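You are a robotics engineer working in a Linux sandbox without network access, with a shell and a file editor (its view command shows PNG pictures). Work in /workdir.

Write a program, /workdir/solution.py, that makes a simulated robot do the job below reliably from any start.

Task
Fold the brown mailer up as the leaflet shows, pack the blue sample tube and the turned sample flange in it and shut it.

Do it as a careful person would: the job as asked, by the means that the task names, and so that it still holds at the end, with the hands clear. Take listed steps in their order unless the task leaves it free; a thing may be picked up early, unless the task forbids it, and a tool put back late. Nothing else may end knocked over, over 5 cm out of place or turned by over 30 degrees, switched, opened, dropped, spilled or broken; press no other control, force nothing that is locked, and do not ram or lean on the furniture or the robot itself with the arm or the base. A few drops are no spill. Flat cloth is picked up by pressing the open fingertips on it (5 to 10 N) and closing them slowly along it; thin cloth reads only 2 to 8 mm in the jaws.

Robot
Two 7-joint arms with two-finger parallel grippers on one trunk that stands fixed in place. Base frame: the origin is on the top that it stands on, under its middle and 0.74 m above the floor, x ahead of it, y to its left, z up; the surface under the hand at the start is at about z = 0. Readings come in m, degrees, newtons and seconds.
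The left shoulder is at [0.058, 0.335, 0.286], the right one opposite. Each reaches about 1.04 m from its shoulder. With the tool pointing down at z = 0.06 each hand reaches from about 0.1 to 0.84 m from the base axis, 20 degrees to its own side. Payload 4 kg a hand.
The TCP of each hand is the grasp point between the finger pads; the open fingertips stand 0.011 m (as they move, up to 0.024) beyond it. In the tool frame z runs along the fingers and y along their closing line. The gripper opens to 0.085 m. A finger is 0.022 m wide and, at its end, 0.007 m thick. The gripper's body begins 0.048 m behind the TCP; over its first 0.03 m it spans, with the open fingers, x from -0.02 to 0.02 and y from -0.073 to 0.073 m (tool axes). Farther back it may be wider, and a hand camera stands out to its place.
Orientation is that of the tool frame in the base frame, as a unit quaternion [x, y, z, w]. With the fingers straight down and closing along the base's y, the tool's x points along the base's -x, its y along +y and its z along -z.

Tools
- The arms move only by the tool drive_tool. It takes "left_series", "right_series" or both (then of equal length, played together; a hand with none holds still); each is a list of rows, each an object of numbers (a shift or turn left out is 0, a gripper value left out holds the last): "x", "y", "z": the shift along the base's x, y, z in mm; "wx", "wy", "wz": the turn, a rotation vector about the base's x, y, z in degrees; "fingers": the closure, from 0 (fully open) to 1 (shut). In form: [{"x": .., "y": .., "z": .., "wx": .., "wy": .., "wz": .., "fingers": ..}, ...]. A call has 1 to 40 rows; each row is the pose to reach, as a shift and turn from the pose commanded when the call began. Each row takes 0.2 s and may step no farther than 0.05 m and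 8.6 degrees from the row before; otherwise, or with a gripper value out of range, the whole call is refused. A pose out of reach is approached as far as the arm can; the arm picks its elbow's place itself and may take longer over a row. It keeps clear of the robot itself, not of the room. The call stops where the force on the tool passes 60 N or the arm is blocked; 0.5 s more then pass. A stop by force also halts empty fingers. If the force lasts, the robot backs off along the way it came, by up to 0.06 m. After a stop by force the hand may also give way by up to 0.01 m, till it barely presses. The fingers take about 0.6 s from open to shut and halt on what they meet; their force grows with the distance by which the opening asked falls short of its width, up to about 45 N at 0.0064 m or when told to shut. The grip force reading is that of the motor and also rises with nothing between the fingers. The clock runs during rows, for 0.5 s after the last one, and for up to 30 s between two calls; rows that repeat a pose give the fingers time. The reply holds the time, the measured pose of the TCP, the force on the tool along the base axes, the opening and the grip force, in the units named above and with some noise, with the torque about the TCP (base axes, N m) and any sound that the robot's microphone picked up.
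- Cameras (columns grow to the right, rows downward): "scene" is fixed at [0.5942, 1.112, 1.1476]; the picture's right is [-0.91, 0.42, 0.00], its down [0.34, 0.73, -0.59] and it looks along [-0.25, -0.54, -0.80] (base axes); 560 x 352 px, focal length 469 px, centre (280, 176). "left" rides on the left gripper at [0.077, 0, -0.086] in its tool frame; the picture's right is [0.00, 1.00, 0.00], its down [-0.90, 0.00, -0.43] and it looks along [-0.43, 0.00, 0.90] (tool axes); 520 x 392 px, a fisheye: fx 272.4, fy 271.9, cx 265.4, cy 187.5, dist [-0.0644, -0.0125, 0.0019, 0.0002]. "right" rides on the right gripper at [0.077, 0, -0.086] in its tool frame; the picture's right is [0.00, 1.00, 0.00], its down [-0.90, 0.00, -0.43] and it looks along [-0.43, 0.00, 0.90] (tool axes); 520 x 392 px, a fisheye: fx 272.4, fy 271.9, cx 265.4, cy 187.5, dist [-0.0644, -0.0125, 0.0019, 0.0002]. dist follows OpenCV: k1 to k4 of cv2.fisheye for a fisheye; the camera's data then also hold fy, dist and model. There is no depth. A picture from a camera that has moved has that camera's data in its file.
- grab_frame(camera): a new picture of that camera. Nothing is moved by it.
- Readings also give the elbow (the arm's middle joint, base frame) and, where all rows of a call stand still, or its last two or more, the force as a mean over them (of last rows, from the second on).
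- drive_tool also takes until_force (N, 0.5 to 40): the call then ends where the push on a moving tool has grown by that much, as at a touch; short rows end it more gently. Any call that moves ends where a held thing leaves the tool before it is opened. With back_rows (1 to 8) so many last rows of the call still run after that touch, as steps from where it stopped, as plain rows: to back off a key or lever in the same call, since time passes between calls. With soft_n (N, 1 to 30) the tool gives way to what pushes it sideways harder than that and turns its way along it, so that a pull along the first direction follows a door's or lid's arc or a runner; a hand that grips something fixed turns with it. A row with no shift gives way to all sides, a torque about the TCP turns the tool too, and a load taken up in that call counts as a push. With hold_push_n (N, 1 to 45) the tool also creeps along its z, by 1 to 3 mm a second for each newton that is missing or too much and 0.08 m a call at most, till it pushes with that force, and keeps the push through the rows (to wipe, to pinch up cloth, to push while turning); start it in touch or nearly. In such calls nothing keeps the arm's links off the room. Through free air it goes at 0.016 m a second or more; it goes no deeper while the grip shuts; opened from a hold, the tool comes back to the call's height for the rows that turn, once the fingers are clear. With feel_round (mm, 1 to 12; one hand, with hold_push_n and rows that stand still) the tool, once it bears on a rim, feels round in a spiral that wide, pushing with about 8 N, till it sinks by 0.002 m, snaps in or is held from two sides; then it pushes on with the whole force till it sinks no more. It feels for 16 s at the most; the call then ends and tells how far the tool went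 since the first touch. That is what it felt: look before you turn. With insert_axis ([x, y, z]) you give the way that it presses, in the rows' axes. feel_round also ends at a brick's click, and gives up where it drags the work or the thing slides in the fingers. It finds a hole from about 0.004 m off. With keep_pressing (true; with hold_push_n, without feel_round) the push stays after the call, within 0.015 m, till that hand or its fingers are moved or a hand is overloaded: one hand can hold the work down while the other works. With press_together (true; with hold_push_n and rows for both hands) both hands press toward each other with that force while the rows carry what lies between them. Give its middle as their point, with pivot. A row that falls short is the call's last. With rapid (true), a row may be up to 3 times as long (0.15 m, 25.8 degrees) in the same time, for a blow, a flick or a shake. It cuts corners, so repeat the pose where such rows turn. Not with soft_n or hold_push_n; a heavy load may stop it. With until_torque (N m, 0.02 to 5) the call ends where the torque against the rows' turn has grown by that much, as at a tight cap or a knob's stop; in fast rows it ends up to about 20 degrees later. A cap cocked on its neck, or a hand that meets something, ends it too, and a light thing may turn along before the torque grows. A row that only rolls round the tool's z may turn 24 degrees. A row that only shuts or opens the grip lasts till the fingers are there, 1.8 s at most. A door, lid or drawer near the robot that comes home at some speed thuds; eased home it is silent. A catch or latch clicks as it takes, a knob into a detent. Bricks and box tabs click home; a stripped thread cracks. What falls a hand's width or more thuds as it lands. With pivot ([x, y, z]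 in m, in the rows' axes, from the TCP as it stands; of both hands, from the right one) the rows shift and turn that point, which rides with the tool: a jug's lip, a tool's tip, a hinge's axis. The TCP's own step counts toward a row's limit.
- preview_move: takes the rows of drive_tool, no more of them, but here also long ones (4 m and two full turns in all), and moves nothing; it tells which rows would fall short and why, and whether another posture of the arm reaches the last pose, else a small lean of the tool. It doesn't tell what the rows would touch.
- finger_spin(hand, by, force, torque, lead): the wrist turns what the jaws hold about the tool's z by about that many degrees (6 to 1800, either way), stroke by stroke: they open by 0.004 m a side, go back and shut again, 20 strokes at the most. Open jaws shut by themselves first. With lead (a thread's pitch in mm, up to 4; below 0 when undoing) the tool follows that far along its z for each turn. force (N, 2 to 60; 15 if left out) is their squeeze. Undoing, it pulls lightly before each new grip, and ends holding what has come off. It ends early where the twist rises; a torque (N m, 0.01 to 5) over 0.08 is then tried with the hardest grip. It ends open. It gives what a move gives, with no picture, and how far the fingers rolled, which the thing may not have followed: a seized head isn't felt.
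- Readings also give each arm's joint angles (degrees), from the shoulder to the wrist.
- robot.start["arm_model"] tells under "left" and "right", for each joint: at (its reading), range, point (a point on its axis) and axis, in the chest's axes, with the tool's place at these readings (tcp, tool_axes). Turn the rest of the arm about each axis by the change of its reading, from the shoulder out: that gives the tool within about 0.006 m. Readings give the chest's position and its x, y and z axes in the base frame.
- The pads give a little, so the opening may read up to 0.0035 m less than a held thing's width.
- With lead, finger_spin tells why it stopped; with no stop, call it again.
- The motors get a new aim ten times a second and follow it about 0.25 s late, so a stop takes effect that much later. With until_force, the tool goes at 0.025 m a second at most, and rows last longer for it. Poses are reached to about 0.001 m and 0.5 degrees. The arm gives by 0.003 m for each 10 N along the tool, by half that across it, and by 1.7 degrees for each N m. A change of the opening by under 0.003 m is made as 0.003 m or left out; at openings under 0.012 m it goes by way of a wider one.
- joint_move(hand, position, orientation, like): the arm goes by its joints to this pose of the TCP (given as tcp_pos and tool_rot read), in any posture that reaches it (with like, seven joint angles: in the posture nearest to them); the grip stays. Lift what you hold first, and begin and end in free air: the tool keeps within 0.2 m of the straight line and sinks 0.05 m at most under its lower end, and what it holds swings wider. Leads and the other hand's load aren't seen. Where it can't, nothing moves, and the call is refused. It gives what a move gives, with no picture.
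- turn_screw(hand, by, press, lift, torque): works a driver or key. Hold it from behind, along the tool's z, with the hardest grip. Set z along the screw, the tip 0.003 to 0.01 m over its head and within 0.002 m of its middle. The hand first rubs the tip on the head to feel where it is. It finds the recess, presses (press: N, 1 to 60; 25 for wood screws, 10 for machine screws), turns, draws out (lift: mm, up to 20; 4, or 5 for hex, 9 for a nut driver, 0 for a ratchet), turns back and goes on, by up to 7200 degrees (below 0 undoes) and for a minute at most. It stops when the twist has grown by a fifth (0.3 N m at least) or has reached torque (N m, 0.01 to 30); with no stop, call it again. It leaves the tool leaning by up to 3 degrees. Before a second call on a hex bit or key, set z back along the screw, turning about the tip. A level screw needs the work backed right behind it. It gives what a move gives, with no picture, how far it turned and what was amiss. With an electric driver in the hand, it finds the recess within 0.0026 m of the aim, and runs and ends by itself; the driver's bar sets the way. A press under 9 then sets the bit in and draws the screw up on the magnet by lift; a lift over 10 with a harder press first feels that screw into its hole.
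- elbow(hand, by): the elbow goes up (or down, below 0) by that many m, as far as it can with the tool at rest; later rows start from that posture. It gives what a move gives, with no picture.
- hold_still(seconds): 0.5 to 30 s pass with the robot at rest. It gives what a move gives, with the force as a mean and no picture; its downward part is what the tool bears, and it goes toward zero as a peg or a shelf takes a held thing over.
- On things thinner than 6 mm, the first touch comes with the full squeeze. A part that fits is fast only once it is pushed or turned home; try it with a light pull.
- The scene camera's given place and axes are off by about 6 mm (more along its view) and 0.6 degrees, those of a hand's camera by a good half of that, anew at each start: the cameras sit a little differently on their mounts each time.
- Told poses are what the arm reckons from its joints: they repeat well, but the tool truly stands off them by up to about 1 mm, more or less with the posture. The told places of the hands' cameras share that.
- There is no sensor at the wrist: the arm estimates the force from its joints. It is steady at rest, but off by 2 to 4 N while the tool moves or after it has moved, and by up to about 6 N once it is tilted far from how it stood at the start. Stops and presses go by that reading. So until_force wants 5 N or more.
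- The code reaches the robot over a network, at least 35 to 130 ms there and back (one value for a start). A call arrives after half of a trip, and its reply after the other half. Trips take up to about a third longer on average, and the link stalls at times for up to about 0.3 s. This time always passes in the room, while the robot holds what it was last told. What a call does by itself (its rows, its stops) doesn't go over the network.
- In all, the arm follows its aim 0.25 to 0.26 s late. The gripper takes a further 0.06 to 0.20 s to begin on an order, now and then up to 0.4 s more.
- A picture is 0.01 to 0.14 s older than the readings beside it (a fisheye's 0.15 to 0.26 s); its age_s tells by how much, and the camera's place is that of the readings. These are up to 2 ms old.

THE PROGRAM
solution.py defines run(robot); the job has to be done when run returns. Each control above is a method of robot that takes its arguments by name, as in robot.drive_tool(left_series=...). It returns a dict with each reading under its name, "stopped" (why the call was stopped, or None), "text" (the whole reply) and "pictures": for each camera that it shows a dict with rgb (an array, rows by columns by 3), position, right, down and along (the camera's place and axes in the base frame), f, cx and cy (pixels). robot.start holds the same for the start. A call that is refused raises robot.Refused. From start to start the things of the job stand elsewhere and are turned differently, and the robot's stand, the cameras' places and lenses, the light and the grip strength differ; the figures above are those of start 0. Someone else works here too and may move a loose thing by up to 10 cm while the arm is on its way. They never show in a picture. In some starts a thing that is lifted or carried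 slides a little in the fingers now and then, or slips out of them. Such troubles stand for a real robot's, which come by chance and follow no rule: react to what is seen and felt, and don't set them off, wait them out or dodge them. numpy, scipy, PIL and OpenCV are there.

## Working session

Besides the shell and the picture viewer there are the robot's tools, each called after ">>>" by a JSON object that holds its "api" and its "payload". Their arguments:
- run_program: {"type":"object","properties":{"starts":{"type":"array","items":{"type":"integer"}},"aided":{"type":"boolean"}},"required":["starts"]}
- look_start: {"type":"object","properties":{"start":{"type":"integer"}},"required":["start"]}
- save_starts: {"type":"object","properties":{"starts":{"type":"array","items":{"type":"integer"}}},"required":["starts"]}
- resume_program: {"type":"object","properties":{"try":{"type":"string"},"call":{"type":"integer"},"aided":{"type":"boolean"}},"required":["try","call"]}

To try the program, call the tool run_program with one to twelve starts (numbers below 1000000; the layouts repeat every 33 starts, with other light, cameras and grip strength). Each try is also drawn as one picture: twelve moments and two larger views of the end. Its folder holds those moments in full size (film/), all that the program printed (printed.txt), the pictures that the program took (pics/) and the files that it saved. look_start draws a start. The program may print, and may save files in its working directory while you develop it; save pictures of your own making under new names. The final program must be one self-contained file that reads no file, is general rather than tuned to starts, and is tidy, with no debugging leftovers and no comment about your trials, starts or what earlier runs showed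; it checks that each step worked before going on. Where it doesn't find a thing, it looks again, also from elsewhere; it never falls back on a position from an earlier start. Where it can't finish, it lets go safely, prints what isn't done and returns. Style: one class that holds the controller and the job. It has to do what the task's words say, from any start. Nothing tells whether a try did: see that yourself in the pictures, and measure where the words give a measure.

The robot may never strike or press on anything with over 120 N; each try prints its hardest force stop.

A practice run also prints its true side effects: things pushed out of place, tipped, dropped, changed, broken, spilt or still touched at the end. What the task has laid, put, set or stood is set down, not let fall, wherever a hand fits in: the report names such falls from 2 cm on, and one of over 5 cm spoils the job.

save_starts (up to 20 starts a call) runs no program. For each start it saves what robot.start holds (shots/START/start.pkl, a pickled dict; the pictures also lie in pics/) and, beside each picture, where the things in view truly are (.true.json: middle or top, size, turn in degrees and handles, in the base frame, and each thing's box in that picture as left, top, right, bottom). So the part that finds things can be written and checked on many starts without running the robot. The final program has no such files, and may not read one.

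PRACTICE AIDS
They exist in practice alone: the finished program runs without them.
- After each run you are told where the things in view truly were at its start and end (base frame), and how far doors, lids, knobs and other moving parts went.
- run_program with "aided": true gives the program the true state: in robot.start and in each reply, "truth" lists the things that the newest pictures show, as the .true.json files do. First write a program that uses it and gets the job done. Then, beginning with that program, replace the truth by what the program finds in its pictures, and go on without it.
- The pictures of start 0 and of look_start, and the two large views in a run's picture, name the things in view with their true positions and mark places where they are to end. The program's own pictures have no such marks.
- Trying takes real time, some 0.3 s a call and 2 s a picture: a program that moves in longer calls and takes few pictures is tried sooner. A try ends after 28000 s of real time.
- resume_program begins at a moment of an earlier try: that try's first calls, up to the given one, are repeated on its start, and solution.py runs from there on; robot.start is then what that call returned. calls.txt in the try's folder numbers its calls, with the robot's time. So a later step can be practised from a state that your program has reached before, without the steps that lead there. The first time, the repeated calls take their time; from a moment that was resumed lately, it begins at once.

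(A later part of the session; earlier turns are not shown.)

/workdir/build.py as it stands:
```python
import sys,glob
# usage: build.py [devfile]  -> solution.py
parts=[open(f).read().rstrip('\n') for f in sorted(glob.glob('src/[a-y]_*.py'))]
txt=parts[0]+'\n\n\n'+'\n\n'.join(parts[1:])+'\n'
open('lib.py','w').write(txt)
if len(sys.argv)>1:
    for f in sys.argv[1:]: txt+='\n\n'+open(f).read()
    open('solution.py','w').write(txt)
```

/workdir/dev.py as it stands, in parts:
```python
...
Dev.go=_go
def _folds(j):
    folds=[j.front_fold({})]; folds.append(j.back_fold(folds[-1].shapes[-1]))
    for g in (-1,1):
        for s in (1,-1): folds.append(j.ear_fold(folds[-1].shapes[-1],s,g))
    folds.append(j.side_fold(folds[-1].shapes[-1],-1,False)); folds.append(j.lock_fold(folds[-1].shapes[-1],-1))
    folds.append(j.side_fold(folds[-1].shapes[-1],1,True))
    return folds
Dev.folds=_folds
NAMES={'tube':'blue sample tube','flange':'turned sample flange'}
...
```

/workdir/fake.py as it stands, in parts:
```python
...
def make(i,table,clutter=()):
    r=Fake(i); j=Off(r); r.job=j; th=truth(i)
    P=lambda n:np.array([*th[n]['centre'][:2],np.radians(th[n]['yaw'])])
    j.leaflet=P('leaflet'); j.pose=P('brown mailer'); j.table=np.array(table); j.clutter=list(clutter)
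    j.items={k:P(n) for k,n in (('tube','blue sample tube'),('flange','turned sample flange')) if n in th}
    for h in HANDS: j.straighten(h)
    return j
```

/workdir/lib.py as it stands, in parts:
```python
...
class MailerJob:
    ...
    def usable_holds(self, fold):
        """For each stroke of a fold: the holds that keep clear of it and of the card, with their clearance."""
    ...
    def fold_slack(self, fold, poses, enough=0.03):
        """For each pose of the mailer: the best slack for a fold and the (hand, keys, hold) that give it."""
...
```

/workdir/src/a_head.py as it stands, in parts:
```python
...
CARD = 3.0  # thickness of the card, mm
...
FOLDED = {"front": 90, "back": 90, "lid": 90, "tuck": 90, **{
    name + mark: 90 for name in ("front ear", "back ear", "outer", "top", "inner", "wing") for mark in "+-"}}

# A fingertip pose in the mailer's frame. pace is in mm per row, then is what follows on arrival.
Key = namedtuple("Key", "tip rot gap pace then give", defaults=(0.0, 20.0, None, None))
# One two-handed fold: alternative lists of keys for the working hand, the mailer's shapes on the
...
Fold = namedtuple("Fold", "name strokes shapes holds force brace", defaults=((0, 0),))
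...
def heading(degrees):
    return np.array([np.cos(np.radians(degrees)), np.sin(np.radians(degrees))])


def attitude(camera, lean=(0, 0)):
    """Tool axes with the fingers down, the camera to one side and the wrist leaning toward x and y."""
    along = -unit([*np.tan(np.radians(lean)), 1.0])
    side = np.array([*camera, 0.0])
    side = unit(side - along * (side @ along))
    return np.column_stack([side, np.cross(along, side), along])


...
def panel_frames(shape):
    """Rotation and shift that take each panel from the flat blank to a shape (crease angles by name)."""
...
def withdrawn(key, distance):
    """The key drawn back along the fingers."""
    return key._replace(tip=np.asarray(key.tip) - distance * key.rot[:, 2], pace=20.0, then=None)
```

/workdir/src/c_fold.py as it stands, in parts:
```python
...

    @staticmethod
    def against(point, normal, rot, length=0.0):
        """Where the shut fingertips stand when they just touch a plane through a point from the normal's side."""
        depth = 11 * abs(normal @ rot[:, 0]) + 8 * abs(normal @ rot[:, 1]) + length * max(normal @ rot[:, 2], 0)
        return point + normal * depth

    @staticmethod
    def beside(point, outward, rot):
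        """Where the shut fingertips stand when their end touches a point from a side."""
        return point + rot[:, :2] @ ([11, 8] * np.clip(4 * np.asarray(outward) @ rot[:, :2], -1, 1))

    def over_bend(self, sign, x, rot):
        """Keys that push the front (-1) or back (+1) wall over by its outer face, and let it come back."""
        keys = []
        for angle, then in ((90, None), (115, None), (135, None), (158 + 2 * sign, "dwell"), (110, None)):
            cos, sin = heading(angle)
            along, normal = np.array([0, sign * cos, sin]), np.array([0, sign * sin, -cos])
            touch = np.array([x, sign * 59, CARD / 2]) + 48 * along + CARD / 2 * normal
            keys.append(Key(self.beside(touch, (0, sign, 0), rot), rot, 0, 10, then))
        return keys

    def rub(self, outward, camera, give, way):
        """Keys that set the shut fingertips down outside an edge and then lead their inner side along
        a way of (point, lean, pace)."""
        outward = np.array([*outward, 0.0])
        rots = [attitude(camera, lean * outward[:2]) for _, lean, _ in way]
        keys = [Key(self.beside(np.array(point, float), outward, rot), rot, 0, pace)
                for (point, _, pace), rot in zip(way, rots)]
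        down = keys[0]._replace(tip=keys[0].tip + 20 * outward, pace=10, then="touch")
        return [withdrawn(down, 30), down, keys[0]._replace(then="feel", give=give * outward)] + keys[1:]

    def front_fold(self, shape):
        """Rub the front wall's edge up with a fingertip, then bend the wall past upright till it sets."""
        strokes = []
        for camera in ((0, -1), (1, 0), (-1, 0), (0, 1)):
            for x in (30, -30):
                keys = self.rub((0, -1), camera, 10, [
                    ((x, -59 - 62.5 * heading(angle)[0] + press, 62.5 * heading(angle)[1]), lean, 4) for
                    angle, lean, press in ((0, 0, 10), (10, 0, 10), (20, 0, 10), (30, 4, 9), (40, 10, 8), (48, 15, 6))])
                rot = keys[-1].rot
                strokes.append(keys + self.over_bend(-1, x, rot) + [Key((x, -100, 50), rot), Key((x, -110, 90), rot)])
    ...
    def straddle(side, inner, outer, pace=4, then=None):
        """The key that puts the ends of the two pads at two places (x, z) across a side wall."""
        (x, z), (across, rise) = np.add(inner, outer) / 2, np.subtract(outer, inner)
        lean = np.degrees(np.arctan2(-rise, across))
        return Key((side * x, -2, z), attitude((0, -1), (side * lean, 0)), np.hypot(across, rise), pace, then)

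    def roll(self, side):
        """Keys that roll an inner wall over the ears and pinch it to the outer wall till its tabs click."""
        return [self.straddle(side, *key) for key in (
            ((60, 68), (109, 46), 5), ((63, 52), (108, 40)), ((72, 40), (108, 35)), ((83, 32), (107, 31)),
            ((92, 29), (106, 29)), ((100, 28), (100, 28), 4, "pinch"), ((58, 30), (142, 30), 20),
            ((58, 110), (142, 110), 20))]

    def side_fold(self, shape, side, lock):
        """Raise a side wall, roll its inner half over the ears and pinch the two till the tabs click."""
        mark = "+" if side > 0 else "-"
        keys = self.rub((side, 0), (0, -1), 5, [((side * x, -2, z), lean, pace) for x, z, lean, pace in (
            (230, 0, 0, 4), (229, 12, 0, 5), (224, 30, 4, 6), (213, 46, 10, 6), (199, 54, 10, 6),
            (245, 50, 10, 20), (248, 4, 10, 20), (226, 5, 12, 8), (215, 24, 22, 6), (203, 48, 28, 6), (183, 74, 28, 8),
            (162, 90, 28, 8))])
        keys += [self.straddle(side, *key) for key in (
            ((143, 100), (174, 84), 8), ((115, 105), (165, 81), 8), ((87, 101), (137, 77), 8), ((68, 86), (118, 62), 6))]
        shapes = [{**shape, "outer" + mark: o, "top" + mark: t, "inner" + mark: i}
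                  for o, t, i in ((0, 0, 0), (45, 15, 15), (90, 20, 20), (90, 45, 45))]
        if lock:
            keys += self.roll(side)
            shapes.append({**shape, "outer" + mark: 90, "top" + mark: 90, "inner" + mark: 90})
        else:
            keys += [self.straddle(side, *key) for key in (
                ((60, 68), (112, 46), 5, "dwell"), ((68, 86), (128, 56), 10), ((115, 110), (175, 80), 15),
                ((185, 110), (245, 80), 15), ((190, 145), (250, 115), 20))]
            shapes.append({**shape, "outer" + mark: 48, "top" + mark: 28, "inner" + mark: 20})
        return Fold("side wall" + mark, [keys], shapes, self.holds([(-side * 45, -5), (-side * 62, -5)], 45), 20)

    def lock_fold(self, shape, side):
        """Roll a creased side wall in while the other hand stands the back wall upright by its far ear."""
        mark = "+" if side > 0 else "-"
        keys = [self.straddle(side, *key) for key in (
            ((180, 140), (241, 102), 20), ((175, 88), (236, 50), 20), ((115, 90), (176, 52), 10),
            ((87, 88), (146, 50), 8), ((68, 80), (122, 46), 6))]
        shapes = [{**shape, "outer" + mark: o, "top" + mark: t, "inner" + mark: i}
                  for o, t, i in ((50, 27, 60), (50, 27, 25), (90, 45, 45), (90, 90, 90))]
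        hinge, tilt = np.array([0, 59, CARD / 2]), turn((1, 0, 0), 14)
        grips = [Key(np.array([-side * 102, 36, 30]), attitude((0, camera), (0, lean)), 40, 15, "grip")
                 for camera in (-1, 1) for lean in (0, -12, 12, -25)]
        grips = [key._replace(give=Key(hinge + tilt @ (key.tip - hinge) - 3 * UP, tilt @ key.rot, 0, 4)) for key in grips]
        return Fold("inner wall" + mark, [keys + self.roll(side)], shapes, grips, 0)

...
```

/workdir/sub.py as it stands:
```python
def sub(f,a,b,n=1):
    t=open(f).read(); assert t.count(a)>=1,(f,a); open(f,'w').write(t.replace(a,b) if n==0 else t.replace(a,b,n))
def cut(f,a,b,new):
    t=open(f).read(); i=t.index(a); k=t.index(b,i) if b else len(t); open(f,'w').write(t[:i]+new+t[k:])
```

>>> {"api": "resume_program", "payload": {"try": "041_start20", "call": 239, "aided": true}}

```text
start 20: the program ran to its end; ended at 574 s after 15 calls; force stops 0; side effects: none; picture: runs/042_start20/film.png
truly, at the start (base frame, m): brown mailer middle [0.242, -0.069, 0.002], turned -166.0 degrees; blue sample tube middle [0.227, 0.211, 0.01], turned -104.0 degrees; brown mailer inside top [0.243, -0.073, 0.003], turned -166.0 degrees; turned sample flange middle [0.01, -0.205, 0.009], turned 124.0 degrees; brown mailer left front ear middle [0.342, 0.048, 0.002], turned to -0.0 degrees (shut 90.0, open 0.0); leaflet middle [0.579, -0.062, 0.133], turned -87.0 degrees; brown mailer left inner wall middle [0.439, -0.019, 0.002], turned to 0.0 degrees (shut 90.0, open 0.0); brown mailer left wall top middle [0.406, -0.027, 0.002], turned to 0.0 degrees (shut 90.0, open 0.0); brown mailer left outer wall middle [0.372, -0.036, 0.002], turned to -0.0 degrees (shut 90.0, open 0.0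); brown mailer left lid wing middle [0.398, -0.215, 0.002], turned to 0.0 degrees (shut 90.0, open 0.0); brown mailer lid middle [0.286, -0.243, 0.002], turned to -0.0 degrees (shut 90.0, open 0.0); brown mailer tuck flap middle [0.307, -0.326, 0.002], turned to -0.0 degrees (shut 90.0, open 0.0); brown mailer front wall middle [0.219, 0.018, 0.002], turned to 0.0 degrees (shut 90.0, open 0.0); brown mailer left back ear middle [0.386, -0.125, 0.002], turned to 0.0 degrees (shut 90.0, open 0.0); brown mailer back wall middle [0.264, -0.157, 0.002], turned to -0.0 degrees (shut 90.0, open 0.0); brown mailer right lid wing middle [0.174, -0.272, 0.002], turned to 0.0 degrees (shut 90.0, open 0.0)
truly, at the end (base frame, m): brown mailer middle [0.379, -0.324, 0.002], turned 88.0 degrees; blue sample tube middle [0.227, 0.211, 0.01], turned -104.0 degrees; brown mailer inside top [0.375, -0.323, 0.003], turned 88.0 degrees; turned sample flange middle [0.051, -0.65, 0.009], turned 79.0 degrees; brown mailer right lid wing middle [0.296, -0.205, 0.116], turned to 0.1 degrees (shut 90.0, open 0.0); brown mailer left wall top middle [0.375, -0.424, 0.065], turned to 89.4 degrees (shut 90.0, open 0.0); brown mailer left lid wing middle [0.286, -0.435, 0.116], turned to 0.1 degrees (shut 90.0, open 0.0); brown mailer right back ear middle [0.348, -0.214, 0.033], turned to 71.6 degrees (shut 90.0, open 0.0); brown mailer left inner wall middle [0.375, -0.42, 0.034], turned to 89.9 degrees (shut 90.0, open 0.0); brown mailer left outer wall middle [0.375, -0.427, 0.033], turned to 89.5 degrees (shut 90.0, open 0.0); brown mailer right front ear middle [0.418, -0.22, 0.033], turned to 78.7 degrees (shut 90.0, open 0.0); brown mailer left back ear middle [0.34, -0.422, 0.033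], turned to 89.5 degrees (shut 90.0, open 0.0); brown mailer lid middle [0.291, -0.32, 0.116], turned to -23.6 degrees (shut 90.0, open 0.0); brown mailer right outer wall middle [0.385, -0.189, 0.002], turned to 0.2 degrees (shut 90.0, open 0.0); brown mailer back wall middle [0.319, -0.321, 0.033], turned to 87.1 degrees (shut 90.0, open 0.0); brown mailer right wall top middle [0.386, -0.154, 0.002], turned to 0.1 degrees (shut 90.0, open 0.0)
truly, parts that move: brown mailer left front ear turns from 90 (shut) to 0 (open) degrees: -0 at the start, -0 to 89.6 on the way, 89.5 at the end; brown mailer left inner wall turns from 90 (shut) to 0 (open) degrees: 0 at the start, 0 to 104.9 on the way, 89.9 at the end; brown mailer left wall top turns from 90 (shut) to 0 (open) degrees: 0 at the start, 0 to 89.5 on the way, 89.4 at the end; brown mailer left outer wall turns from 90 (shut) to 0 (open) degrees: -0 at the start, -0 to 90 on the way, 89.5 at the end; brown mailer left lid wing turns from 90 (shut) to 0 (open) degrees: 0 at the start, 0 to 0.1 on the way, 0.1 at the end; brown mailer lid turns from 90 (shut) to 0 (open) degrees: -0 at the start, -23.6 to -0 on the way, -23.6 at the end; brown mailer tuck flap turns from 90 (shut) to 0 (open) degrees: -0 at the start, -0 to -0 on the way, -0 at the end; brown mailer front wall turns from 90 (shut) to 0 (open) degrees: 0 at the start, 0 to 87.7 on the way, 87.7 at the end
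1  -101,-9,8 op40 F -2,1,0 H6 [0.380 -0.323 0.002 88.0 t0] f=84 b=86 fe-=90 fe+=79 be-=90 be+=88 o-=90 t-=78 i-=102 o+=0 t+=0
3 z70 -100,0,70 op0 F -1,0,1 H6 
4 z67 -100,0,67 op0 F -3,1,1 H6 i-=101
   !! 565.1 heard: click, click
5 z65 -100,0,67 op0 F -2,2,5 H6 t-=80 i-=99
6 z63 -100,0,66 op0 F -2,2,8 H6 
7 z61 -100,0,66 op0 F -1,4,13 H6 
8 z59 -100,0,66 op0 F -1,4,18 H6 t-=83 i-=96
9 z57 -100,0,66 op0 F 0,5,23 H6 t-=87 i-=92
10 z55 -100,0,65 op0 F 0,6,26 H6 be+=87 t-=89 i-=90
11 z75 -100,0,75 op0 F -1,0,-1 H6 b=87 be+=88 t-=90
15  -100,1,125 op0 F 0,0,-1 H-0 [0.379 -0.324 f=88 lid=-24 be+=72 t-=89
{'front': 87.7, 'back': 87.1, 'lid': -23.6, 'front ear-': 89.5, 'front ear+': 78.7, 'back ear-': 89.5, 'back ear+': 71.6, 'outer-': 89.5, 'top-': 89.4, 'inner-': 89.9, 'outer+': 0.2, 'top+': 0.1, 'wing-': 0.1, 'wing+': 0.1}
```

```bash
cd /workdir && python - <<'E'
from sub import *
cut('src/c_fold.py','    def roll(self','    def side_fold','''    def roll(self, side):
        """Keys that roll an inner wall over the ears, pinch its foot to the outer wall and press its tabs home."""
        return [self.straddle(side, *key) for key in (
            ((60, 68), (109, 46), 5), ((63, 52), (108, 40)), ((68, 38), (108, 32)), ((72, 24), (108, 22)),
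            ((76, 13), (107, 13)), ((88, 12), (106, 12)), ((100, 11), (100, 11), 4, "pause"),
            ((60, 14), (140, 14), 20, "pause"), ((60, 90), (140, 90), 20), ((100, 85), (100, 85), 20, "pause"),
            ((100, 70), (100, 70), 8), ((100, 54), (100, 54), 3, "pause"), ((100, 70), (100, 70), 5),
            ((100, 120), (100, 120), 25))]

''')
sub('src/c_fold.py','((60, 68), (112, 46), 5, "dwell"), ((68, 86), (128, 56), 10)','((63, 75), (113, 52), 5, "dwell"), ((70, 88), (128, 58), 10)')
sub('src/c_fold.py','''    @staticmethod
    def holds''','''    @staticmethod
    def on_card(shape, name, x, y):
        """Where a point on the underside of the flat blank is in a shape, and the normal there."""
        rot, shift = panel_frames(shape)[name]
        return rot @ [x, y, 0] + shift, -rot[:, 2]

    def wing_fold(self, shape, side):
        """Swing a wing of the lid round from behind, past square, till it sets. The lid sways meanwhile."""
        name = "wing" + ("+" if side > 0 else "-")
        shapes, keys = [], []
        for angle, sway, lean, off, pace, then in (
                (0, 0, (36, 24), 16, 15, None), (0, 0, (36, 24), 0, 8, None), (25, 9, (36, 16), 0, 8, None),
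                (55, 11, (34, 8), 0, 8, None), (85, 5, (30, 0), 0, 8, None), (110, -3, (26, 0), 0, 8, None),
                (135, -11, (22, 0), 0, 8, "dwell"), (100, -3, (26, 0), 0, 10, None), (70, 0, (30, 4), 12, 12, None)):
            shapes.append({**shape, name: angle, "lid": shape["lid"] + sway})
            rot = attitude((side, 0), (side * lean[0], lean[1]))
            touch, normal = self.on_card(shapes[-1], name, side * 127, 172)
            keys.append(Key(self.beside(touch + off * normal, normal, rot), rot, 0, pace, then))
        keys = [withdrawn(keys[0], 60)] + keys + [withdrawn(keys[-1], 60)]
        return Fold(name, [keys], [shape, shapes[3], shapes[6], {**shape, name: 78}],
                    self.holds([(-side * 35, -15), (-side * 55, -15)], 45), 20)

    def tuck_fold(self, shape):
        """Pinch the tuck flap and bend it forward while the lid goes back, till both creases set."""
        strokes = []
        shapes = [{**shape, "lid": lid, "tuck": tuck} for lid, tuck in (
            (shape["lid"], shape["tuck"]), (-36, 40), (-48, 62), (-58, 84), (-66, 104), (-52, 80), (-38, 58))]
        for x, camera in ((0, 1), (0, -1), (45, 1), (-45, -1)):
            keys = []
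            for stage, then in zip(shapes, ("grip", None, None, None, "dwell", None, None)):
                touch, normal = self.on_card(stage, "tuck", x, 266)
                rot = attitude((camera, 0), (0, -np.degrees(np.arctan2(normal[2], normal[1]))))
                keys.append(Key(touch - CARD / 2 * normal, rot, 60 * (then == "grip"), 10, then))
            keys.append(keys[-1]._replace(gap=40, pace=15, then="pause"))
            strokes.append([withdrawn(keys[0], 60)] + keys + [withdrawn(keys[-1], 60)])
        return Fold("tuck flap", strokes, shapes, self.holds([(0, -20), (-55, -20), (55, -20)], 45), 20)

    def lid_fold(self, shape):
        """Swing the lid over with one finger, turn the tuck flap in with the other and press the lid home."""
        strokes = []
        way = ((shape["lid"], 32, 12), (shape["lid"], 32, 0), (-15, 32, 0), (5, 32, 0), (25, 28, 0), (42, 18, 0), (55, 6, 0))
        for camera in (1, -1):
            def key(rear, front, pace=8, then=None):
                """The key that puts the ends of the two pads at two places."""
                _, across, drop = rear - front
                return Key((rear + front) / 2, attitude((camera, 0), (0, -np.degrees(np.arctan2(drop, across)))),
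                           np.hypot(across, drop), pace, then)

            def on_lid(lid, off=0):
                touch, normal = self.on_card({**shape, "lid": lid}, "lid", 0, 208)
                return touch + off * normal

            def ahead(rear, lean, gap):
                return rear + gap * np.array([0, -heading(lean)[0], heading(lean)[1]])

            keys = [key(on_lid(lid, off), ahead(on_lid(lid, off), lean, 82), 10) for lid, lean, off in way]
            keys += [key(on_lid(lid), self.on_card({**shape, "lid": lid, "tuck": tuck}, "tuck", 0, 236.4 + radius)[0], 5)
                     for lid, tuck, radius in ((56, 62, 36), (56, 88, 34), (57, 112, 32), (63, 112, 31), (70, 107, 28))]
            keys += [key(on_lid(lid), ahead(on_lid(lid), lean, gap), pace, then) for lid, lean, gap, pace, then in (
                (72, -15, 62, 8, None), (82, -5, 62, 5, None), (94, -5, 62, 3, "dwell"), (80, -5, 62, 3, None))]
            strokes.append([withdrawn(keys[0], 70)] + keys + [withdrawn(keys[-1], 70)])
        holds = [Key((side * 107, -8, 66), attitude((side * camera, 0), (side * lean, 0)), 50)
                 for lean in (20, 30) for camera in (1, -1) for side in (1, -1)]
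        shapes = [{**shape, "lid": lid, "tuck": tuck} for lid, tuck in ((shape["lid"], 58), (0, 58), (30, 58), (56, 58))]
        return Fold("lid", strokes, shapes + [FOLDED], holds, 20)

    @staticmethod
    def holds''')
sub('dev.py','''    return folds
''','''    for s in (1,-1): folds.append(j.wing_fold(folds[-1].shapes[-1],s))
    folds.append(j.tuck_fold(folds[-1].shapes[-1])); folds.append(j.lid_fold(folds[-1].shapes[-1]))
    return folds
''')
sub('src/c_fold.py','''            keys += self.roll(side)
            shapes.append({**shape, "outer" + mark: 90, "top" + mark: 90, "inner" + mark: 90})''','''            keys += self.roll(side)
            shapes.append({**shape, **LOCKED[side]})''')
sub('src/c_fold.py','''(50, 27, 25), (90, 45, 45), (90, 90, 90))]''','''(50, 27, 25), (90, 45, 45))] + [{**shape, **LOCKED[side]}]''')
sub('src/a_head.py','''
# A fingertip''','''LOCKED = {side: {"front": 88, "back": 88, **{name + mark: 90 for name in ("front ear", "back ear", "outer", "top", "inner")}}
          for side, mark in ((1, "+"), (-1, "-"))}

# A fingertip''')
E
python build.py; cat > t6.py <<'E'
from fake import *
import dev_off
j=make(20,(0.35,-0.05,0)); j.items={}
F=dev_off.folds(j)
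G=np.array([[x,y,np.radians(a)] for x in np.arange(0.1,0.6,0.04) for y in np.arange(-0.55,0.5,0.05) for a in range(0,360,15)])
for k in range(6,13):
    f=F[k]; hs=j.usable_holds(f); sl,ch=j.fold_slack(f,G)
    print(k,f.name,[len(h) for h in hs],'ok',(sl>0.01).sum(),(sl>0.025).sum(),'here',j.fold_slack(f,np.array([[0.38,-0.324,np.radians(88)]]))[0])
for k in F[12].strokes[0]+F[11].strokes[0]+F[9].strokes[0]: print(np.round(k.tip),np.round(k.rot[:,2],2),round(k.gap),k.then)
E
python - <<'E'
t=open('/workdir/dev.py').read(); i=t.index('def _folds'); k=t.index('Dev.folds')
open('/workdir/dev_off.py','w').write(t[i:k].replace('_folds','folds'))
E
python t6.py
```

```text
6 side wall- [33] ok 352 0 here [0.019]
7 inner wall- [4] ok 189 82 here [0.022]
8 side wall+ [2] ok 90 0 here [0.014]
9 wing+ [9] ok 475 0 here [0.]
10 wing- [7] ok 479 0 here [0.011]
11 tuck flap [0, 0, 0, 0] ok 0 0 here [0.]
12 lid [0, 0] ok 0 0 here [0.]
[  0. 129. 203.] [-0.   -0.53 -0.85] 82 None
[  0.  92. 143.] [-0.   -0.53 -0.85] 82 None
[  0.  83. 151.] [-0.   -0.53 -0.85] 82 None
[  0.  53. 168.] [-0.   -0.53 -0.85] 82 None
[  0.  23. 172.] [-0.   -0.53 -0.85] 82 None
[  0.  -7. 163.] [-0.   -0.47 -0.88] 82 None
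[  0. -32. 144.] [-0.   -0.31 -0.95] 82 None
[  0. -47. 122.] [-0.   -0.1  -0.99] 82 None
[  0. -36. 117.] [-0.   -0.02 -1.  ] 57 None
[  0. -30. 111.] [-0.    0.22 -0.98] 47 None
[  0. -25. 107.] [-0.    0.43 -0.9 ] 36 None
[  0. -29.  98.] [-0.    0.51 -0.86] 36 None
[  0. -33.  89.] [-0.    0.51 -0.86] 36 None
[  0. -49.  87.] [-0.    0.26 -0.97] 62 None
[  0. -54.  78.] [-0.    0.09 -1.  ] 62 None
[  0. -56.  60.] [-0.    0.09 -1.  ] 62 dwell
[  0. -53.  81.] [-0.    0.09 -1.  ] 62 None
[  0. -60. 151.] [-0.    0.09 -1.  ] 62 None
[  0. 128. 256.] [-0.   -0.21 -0.98] 60 None
[  0. 116. 197.] [-0.   -0.21 -0.98] 60 grip
[  0. 131. 184.] [-0.    0.03 -1.  ] 0 None
[  0. 143. 167.] [-0.    0.21 -0.98] 0 None
[  0. 148. 149.] [-0.    0.41 -0.91] 0 None
[  0. 150. 131.] [-0.    0.59 -0.81] 0 dwell
[  0. 141. 158.] [-0.    0.44 -0.9 ] 0 None
[  0. 126. 180.] [-0.    0.31 -0.95] 0 None
[  0. 126. 180.] [-0.    0.31 -0.95] 40 pause
[  0. 107. 237.] [-0.    0.31 -0.95] 40 None
[161. 126. 145.] [-0.55 -0.34 -0.76] 0 None
[127. 105.  99.] [-0.55 -0.34 -0.76] 0 None
[127.  91. 106.] [-0.55 -0.34 -0.76] 0 None
[133.  68. 108.] [-0.57 -0.23 -0.79] 0 None
[122.  53. 113.] [-0.56 -0.12 -0.82] 0 None
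[106.  48. 118.] [-0.5  -0.   -0.87] 0 None
[ 91.  47. 119.] [-0.44 -0.   -0.9 ] 0 None
[ 79.  62. 116.] [-0.37 -0.   -0.93] 0 dwell
[ 97.  49. 120.] [-0.44 -0.   -0.9 ] 0 None
[126.  64. 116.] [-0.5  -0.06 -0.86] 0 None
[156.  68. 168.] [-0.5  -0.06 -0.86] 0 None
```

```bash
cd /workdir && ls && wc -l src/*.py dev.py && cat src/a_head.py
```

```text
base.py
build.py
cam.py
dev.py
dev_off.py
fake.py
job.py
kin.py
lay.py
lib.py
mont.py
off.py
pics
prof
runs
shots
solution.py
src
start0
sub.py
t0.py
t1.py
t2.py
t3.py
t4.py
t5.py
t6.py
tbl.py
v
x.py
  232 src/a_head.py
  333 src/b_arm.py
  212 src/c_fold.py
   85 src/d_do.py
  360 src/e_plan.py
  118 src/f_items.py
   93 dev.py
 1433 total
"""Fold a roll-end mailer from its flat blank, pack a tube and a flange in it and shut it.

World lengths are in metres. Everything about the mailer is in millimetres in its own frame:
the origin is on the table under the middle of its floor, x runs along the front wall and
y points to the lid. Angles are in degrees unless they are joint angles.
"""
import re
from collections import namedtuple
from functools import cache

import cv2
import numpy as np
from scipy import ndimage, optimize, sparse
from scipy.sparse.csgraph import dijkstra
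from scipy.spatial import cKDTree
from scipy.spatial.transform import Rotation

HANDS = ("left", "right")
OTHER = {"left": "right", "right": "left"}
UP = np.array([0.0, 0.0, 1.0])
OPEN = 85.0  # widest gap of the fingers, mm
CARD = 3.0  # thickness of the card, mm
ITEM_SIZES = {"tube": (0.045, 0.013), "flange": (0.0, 0.027)}  # half length of the core, and radius round it
ITEM_WIDTHS = {"tube": 19.0, "flange": 52.0}  # mm
GRID, GRID_STEP = (25, 45, 36), 0.03  # mailer poses that the planner weighs: depth, length, turn
REGRIP = 25.0  # cost of one more grip or push, in seconds
ITEM_COST = 50.0  # cost of putting a thing aside
FOLDED = {"front": 90, "back": 90, "lid": 90, "tuck": 90, **{
    name + mark: 90 for name in ("front ear", "back ear", "outer", "top", "inner", "wing") for mark in "+-"}}
LOCKED = {side: {"front": 88, "back": 88, **{name + mark: 90 for name in ("front ear", "back ear", "outer", "top", "inner")}}
          for side, mark in ((1, "+"), (-1, "-"))}

# A fingertip pose in the mailer's frame. pace is in mm per row, then is what follows on arrival.
Key = namedtuple("Key", "tip rot gap pace then give", defaults=(0.0, 20.0, None, None))
# One two-handed fold: alternative lists of keys for the working hand, the mailer's shapes on the
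# way, where the other hand may hold it and how hard.
Fold = namedtuple("Fold", "name strokes shapes holds force brace", defaults=((0, 0),))
# Over the grid of poses: a fold's slack and the slack for moving the mailer before it; the
# footprints of the fold and of the mailer before it.
Stage = namedtuple("Stage", "slack free busy covered")
# A move of the flat blank: a hand, its key and the direction in which it pushes an edge (None if it
# rubs on top); the poses of the blank on the way, and those with which the key goes.
Push = namedtuple("Push", "hand key inward way track")
Policy = namedtuple("Policy", "here moved onward")


class Failed(Exception):
    """A step did not work."""


def mirrored(points):
    return [(-x, y) for x, y in reversed(points)]


def blank_panels():
    """name: (parent, point on the crease, crease axis, outline on the flat blank)."""
    notch = [(10 * np.cos(a), -121.5 + 10 * np.sin(a)) for a in np.linspace(np.pi, 0, 5)]
    tuck = [(86, 236.4), (86, 273), (84, 281), (80, 287), (74, 291), (66, 293)]
    panels = {
        "floor": (None, (0, 0), (1, 0), [(-103.2, -59), (103.2, -59), (103.2, 59), (-103.2, 59)]),
        "front": ("floor", (0, -59), (-1, 0),
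                  [(-100, -59), (-100, -121.5)] + notch + [(100, -121.5), (100, -59)]),
        "back": ("floor", (0, 59), (1, 0), [(-100, 59), (100, 59), (100, 122), (-100, 122)]),
        "lid": ("back", (0, 122), (1, 0), [(-92, 122), (92, 122), (92, 236.4), (-92, 236.4)]),
        "tuck": ("lid", (0, 236.4), (1, 0), tuck + mirrored(tuck)),
    }
    ear = [(100, 61), (150, 61), (152, 64), (152, 103), (127, 117), (100, 119)]
    inner = [(173.1, -55.5), (235, -53), (235, 53), (173.1, 55.5)]
    wing = [(92, 123), (100, 124.5), (110, 129), (120, 137), (130, 149), (143, 170), (143, 210), (92, 229)]
    for side, mark in ((1, "+"), (-1, "-")):
        for name, parent, crease, outline in (
                ("front ear", "front", 100, [(x, -y) for x, y in reversed(ear)]),
                ("back ear", "back", 100, ear),
                ("outer", "floor", 103.2, [(103.2, -59), (166.3, -59), (166.3, 59), (103.2, 59)]),
                ("top", "outer" + mark, 166.3, [(166.3, -56), (173.1, -56), (173.1, 56), (166.3, 56)]),
                ("inner", "top" + mark, 173.1, inner),
                ("wing", "lid", 92, wing)):
            panels[name + mark] = (parent, (side * crease, 0), (0, -side),
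                                   outline if side > 0 else mirrored(outline))
    return {name: (parent, np.array([*point, CARD / 2]), np.array([*axis, 0.0]), np.array(outline, float))
            for name, (parent, point, axis, outline) in panels.items()}


PANELS = blank_panels()


def unit(vector):
    vector = np.asarray(vector, float)
    return vector / np.linalg.norm(vector, axis=-1, keepdims=True)


def turn(axis, degrees):
    return Rotation.from_rotvec(np.asarray(axis, float) * np.radians(degrees)).as_matrix()


def spin(angle, first=0, second=1):
    """Rotation matrices that turn one coordinate axis toward another by angles in radians."""
    angle = np.asarray(angle, float)
    rot = np.zeros(angle.shape + (3, 3)) + np.eye(3)
    rot[..., first, first] = rot[..., second, second] = np.cos(angle)
    rot[..., second, first] = np.sin(angle)
    rot[..., first, second] = -np.sin(angle)
    return rot


def wrap(angle):
    return (angle + np.pi) % (2 * np.pi) - np.pi


def heading(degrees):
    return np.array([np.cos(np.radians(degrees)), np.sin(np.radians(degrees))])


def attitude(camera, lean=(0, 0)):
    """Tool axes with the fingers down, the camera to one side and the wrist leaning toward x and y."""
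    along = -unit([*np.tan(np.radians(lean)), 1.0])
    side = np.array([*camera, 0.0])
    side = unit(side - along * (side @ along))
    return np.column_stack([side, np.cross(along, side), along])


def tip_reach(gap):
    """How far the fingertips stand beyond the TCP at a gap, both in mm."""
    return np.sqrt(57.5 ** 2 - (np.asarray(gap) / 2 - 5.7) ** 2) - 33.0


def panel_frames(shape):
    """Rotation and shift that take each panel from the flat blank to a shape (crease angles by name)."""
    frames = {None: (np.eye(3), np.zeros(3))}
    for name, (parent, point, axis, _) in PANELS.items():
        rot, shift = frames[parent]
        bend = turn(axis, shape.get(name, 0.0))
        frames[name] = (rot @ bend, shift + rot @ (point - bend @ point))
    return frames


def rim_points(outline, spacing):
    """Evenly spaced points round an outline, and its outward normals there."""
    points, normals = [], []
    for start, end in zip(outline, np.roll(outline, -1, axis=0)):
        count = max(1, round(np.linalg.norm(end - start) / spacing))
        points.append(start + np.outer((np.arange(count) + 0.5) / count, end - start))
        normals.append(np.tile(unit([end[1] - start[1], start[0] - end[0]]), (count, 1)))
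    return np.vstack(points), np.vstack(normals)


@cache
def panel_points(name, spacing, filled):
    """Points on the rim of a panel of the flat blank and, if filled, all over it."""
    outline = PANELS[name][3]
    flat = np.vstack([outline, rim_points(outline, spacing)[0]])
    if filled:
        low, high = outline.min(0), outline.max(0)
        grid = np.mgrid[low[0]:high[0]:spacing, low[1]:high[1]:spacing].reshape(2, -1).T
        contour = outline.astype(np.float32)
        flat = np.vstack([flat] + [p for p in grid if cv2.pointPolygonTest(contour, tuple(p), False) > 0])
    return np.column_stack([flat, np.full(len(flat), CARD / 2)])


def card_points(shape, spacing, filled=True):
    """Points on the mailer in a shape, in its own frame, in metres."""
    frames = panel_frames(shape)
    cloud = np.vstack([panel_points(name, spacing, filled) @ frames[name][0].T + frames[name][1] for name in PANELS])
    return cloud[np.unique(np.round(cloud / (0.6 * spacing)), axis=0, return_index=True)[1]] / 1000


def hand_balls(gap):
    """Spheres that cover a hand: centres in the tool frame and radii, in metres."""
    tip = float(tip_reach(gap))
    balls = [(0, side * y, z, r) for side in (1, -1) for y, z, r in (
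        (gap / 2 + 4, tip - 10, 11), (gap / 2 + 7, tip - 29, 14), (gap / 2 + 14, tip - 49, 19),
        (42 + gap / 8, -62, 21))]
    balls += [(0, 0, -80, 36), (0, 0, -115, 42), (0, 0, -160, 44), (0, 0, -210, 45), (0, 0, -260, 46),
              (0, 0, -309, 56), (76, 0, -102, 27), (52, 24, -176, 28), (52, -24, -176, 28)]
    balls = np.array(balls) / 1000
    return balls[:, :3], balls[:, 3]


def placed(pose, points):
    """Points of a thing's own frame in the world, for one pose (x, y, yaw) or many."""
    pose = np.asarray(pose, float)
    return points @ np.swapaxes(spin(pose[..., 2]), -1, -2) + (pose * [1, 1, 0])[..., None, :]


def local(pose, points):
    """World points in the frame of a thing at a pose (x, y, yaw)."""
    return (points - np.array([pose[0], pose[1], 0.0])) @ spin(pose[2])


def tool_pose(pose, key):
    """TCP position and tool axes in the world for a key, with the mailer at one pose or many."""
    tcp = (np.asarray(key.tip, float) - key.rot[:, 2] * tip_reach(key.gap)) / 1000
    return placed(pose, tcp[None])[..., 0, :], spin(np.asarray(pose)[..., 2]) @ key.rot


def ball_gap(first, first_radii, second, second_radii):
    """Least distance between two sets of spheres."""
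    square = ((first ** 2).sum(-1)[..., :, None] + (second ** 2).sum(-1)[..., None, :]
              - 2 * first @ np.swapaxes(second, -1, -2))
    return (np.sqrt(np.maximum(square, 0)) - first_radii[:, None] - second_radii).min((-1, -2))




def composed(pose, step):
    """Poses after steps that are given in the frames of those poses."""
    cos, sin = np.cos(pose[..., 2]), np.sin(pose[..., 2])
    return pose + np.stack([cos * step[..., 0] - sin * step[..., 1], sin * step[..., 0] + cos * step[..., 1],
                            step[..., 2] + 0 * cos], axis=-1)


def between(first, second, spacing=0.012):
    """Poses of the mailer on the straight way from one pose to another."""
    step = np.r_[second[:2] - first[:2], wrap(second[2] - first[2])]
    return first + np.outer(np.linspace(0, 1, 2 + int(np.linalg.norm(step * [1, 1, 0.25]) / spacing)), step)


def key_balls(key):
    """The spheres of a hand at a key, in the mailer's frame."""
    position, rot = tool_pose(np.zeros(3), key)
    centres, radii = hand_balls(key.gap)
    return position + centres @ rot.T, radii


def raised(key, height):
    """The key lifted so that the lowest corner of the fingertips is at a height over it."""
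    return key._replace(tip=np.asarray(key.tip) + (height + 11 * abs(key.rot[2, 0])) * UP)


def withdrawn(key, distance):
    """The key drawn back along the fingers."""
    return key._replace(tip=np.asarray(key.tip) - distance * key.rot[:, 2], pace=20.0, then=None)
```

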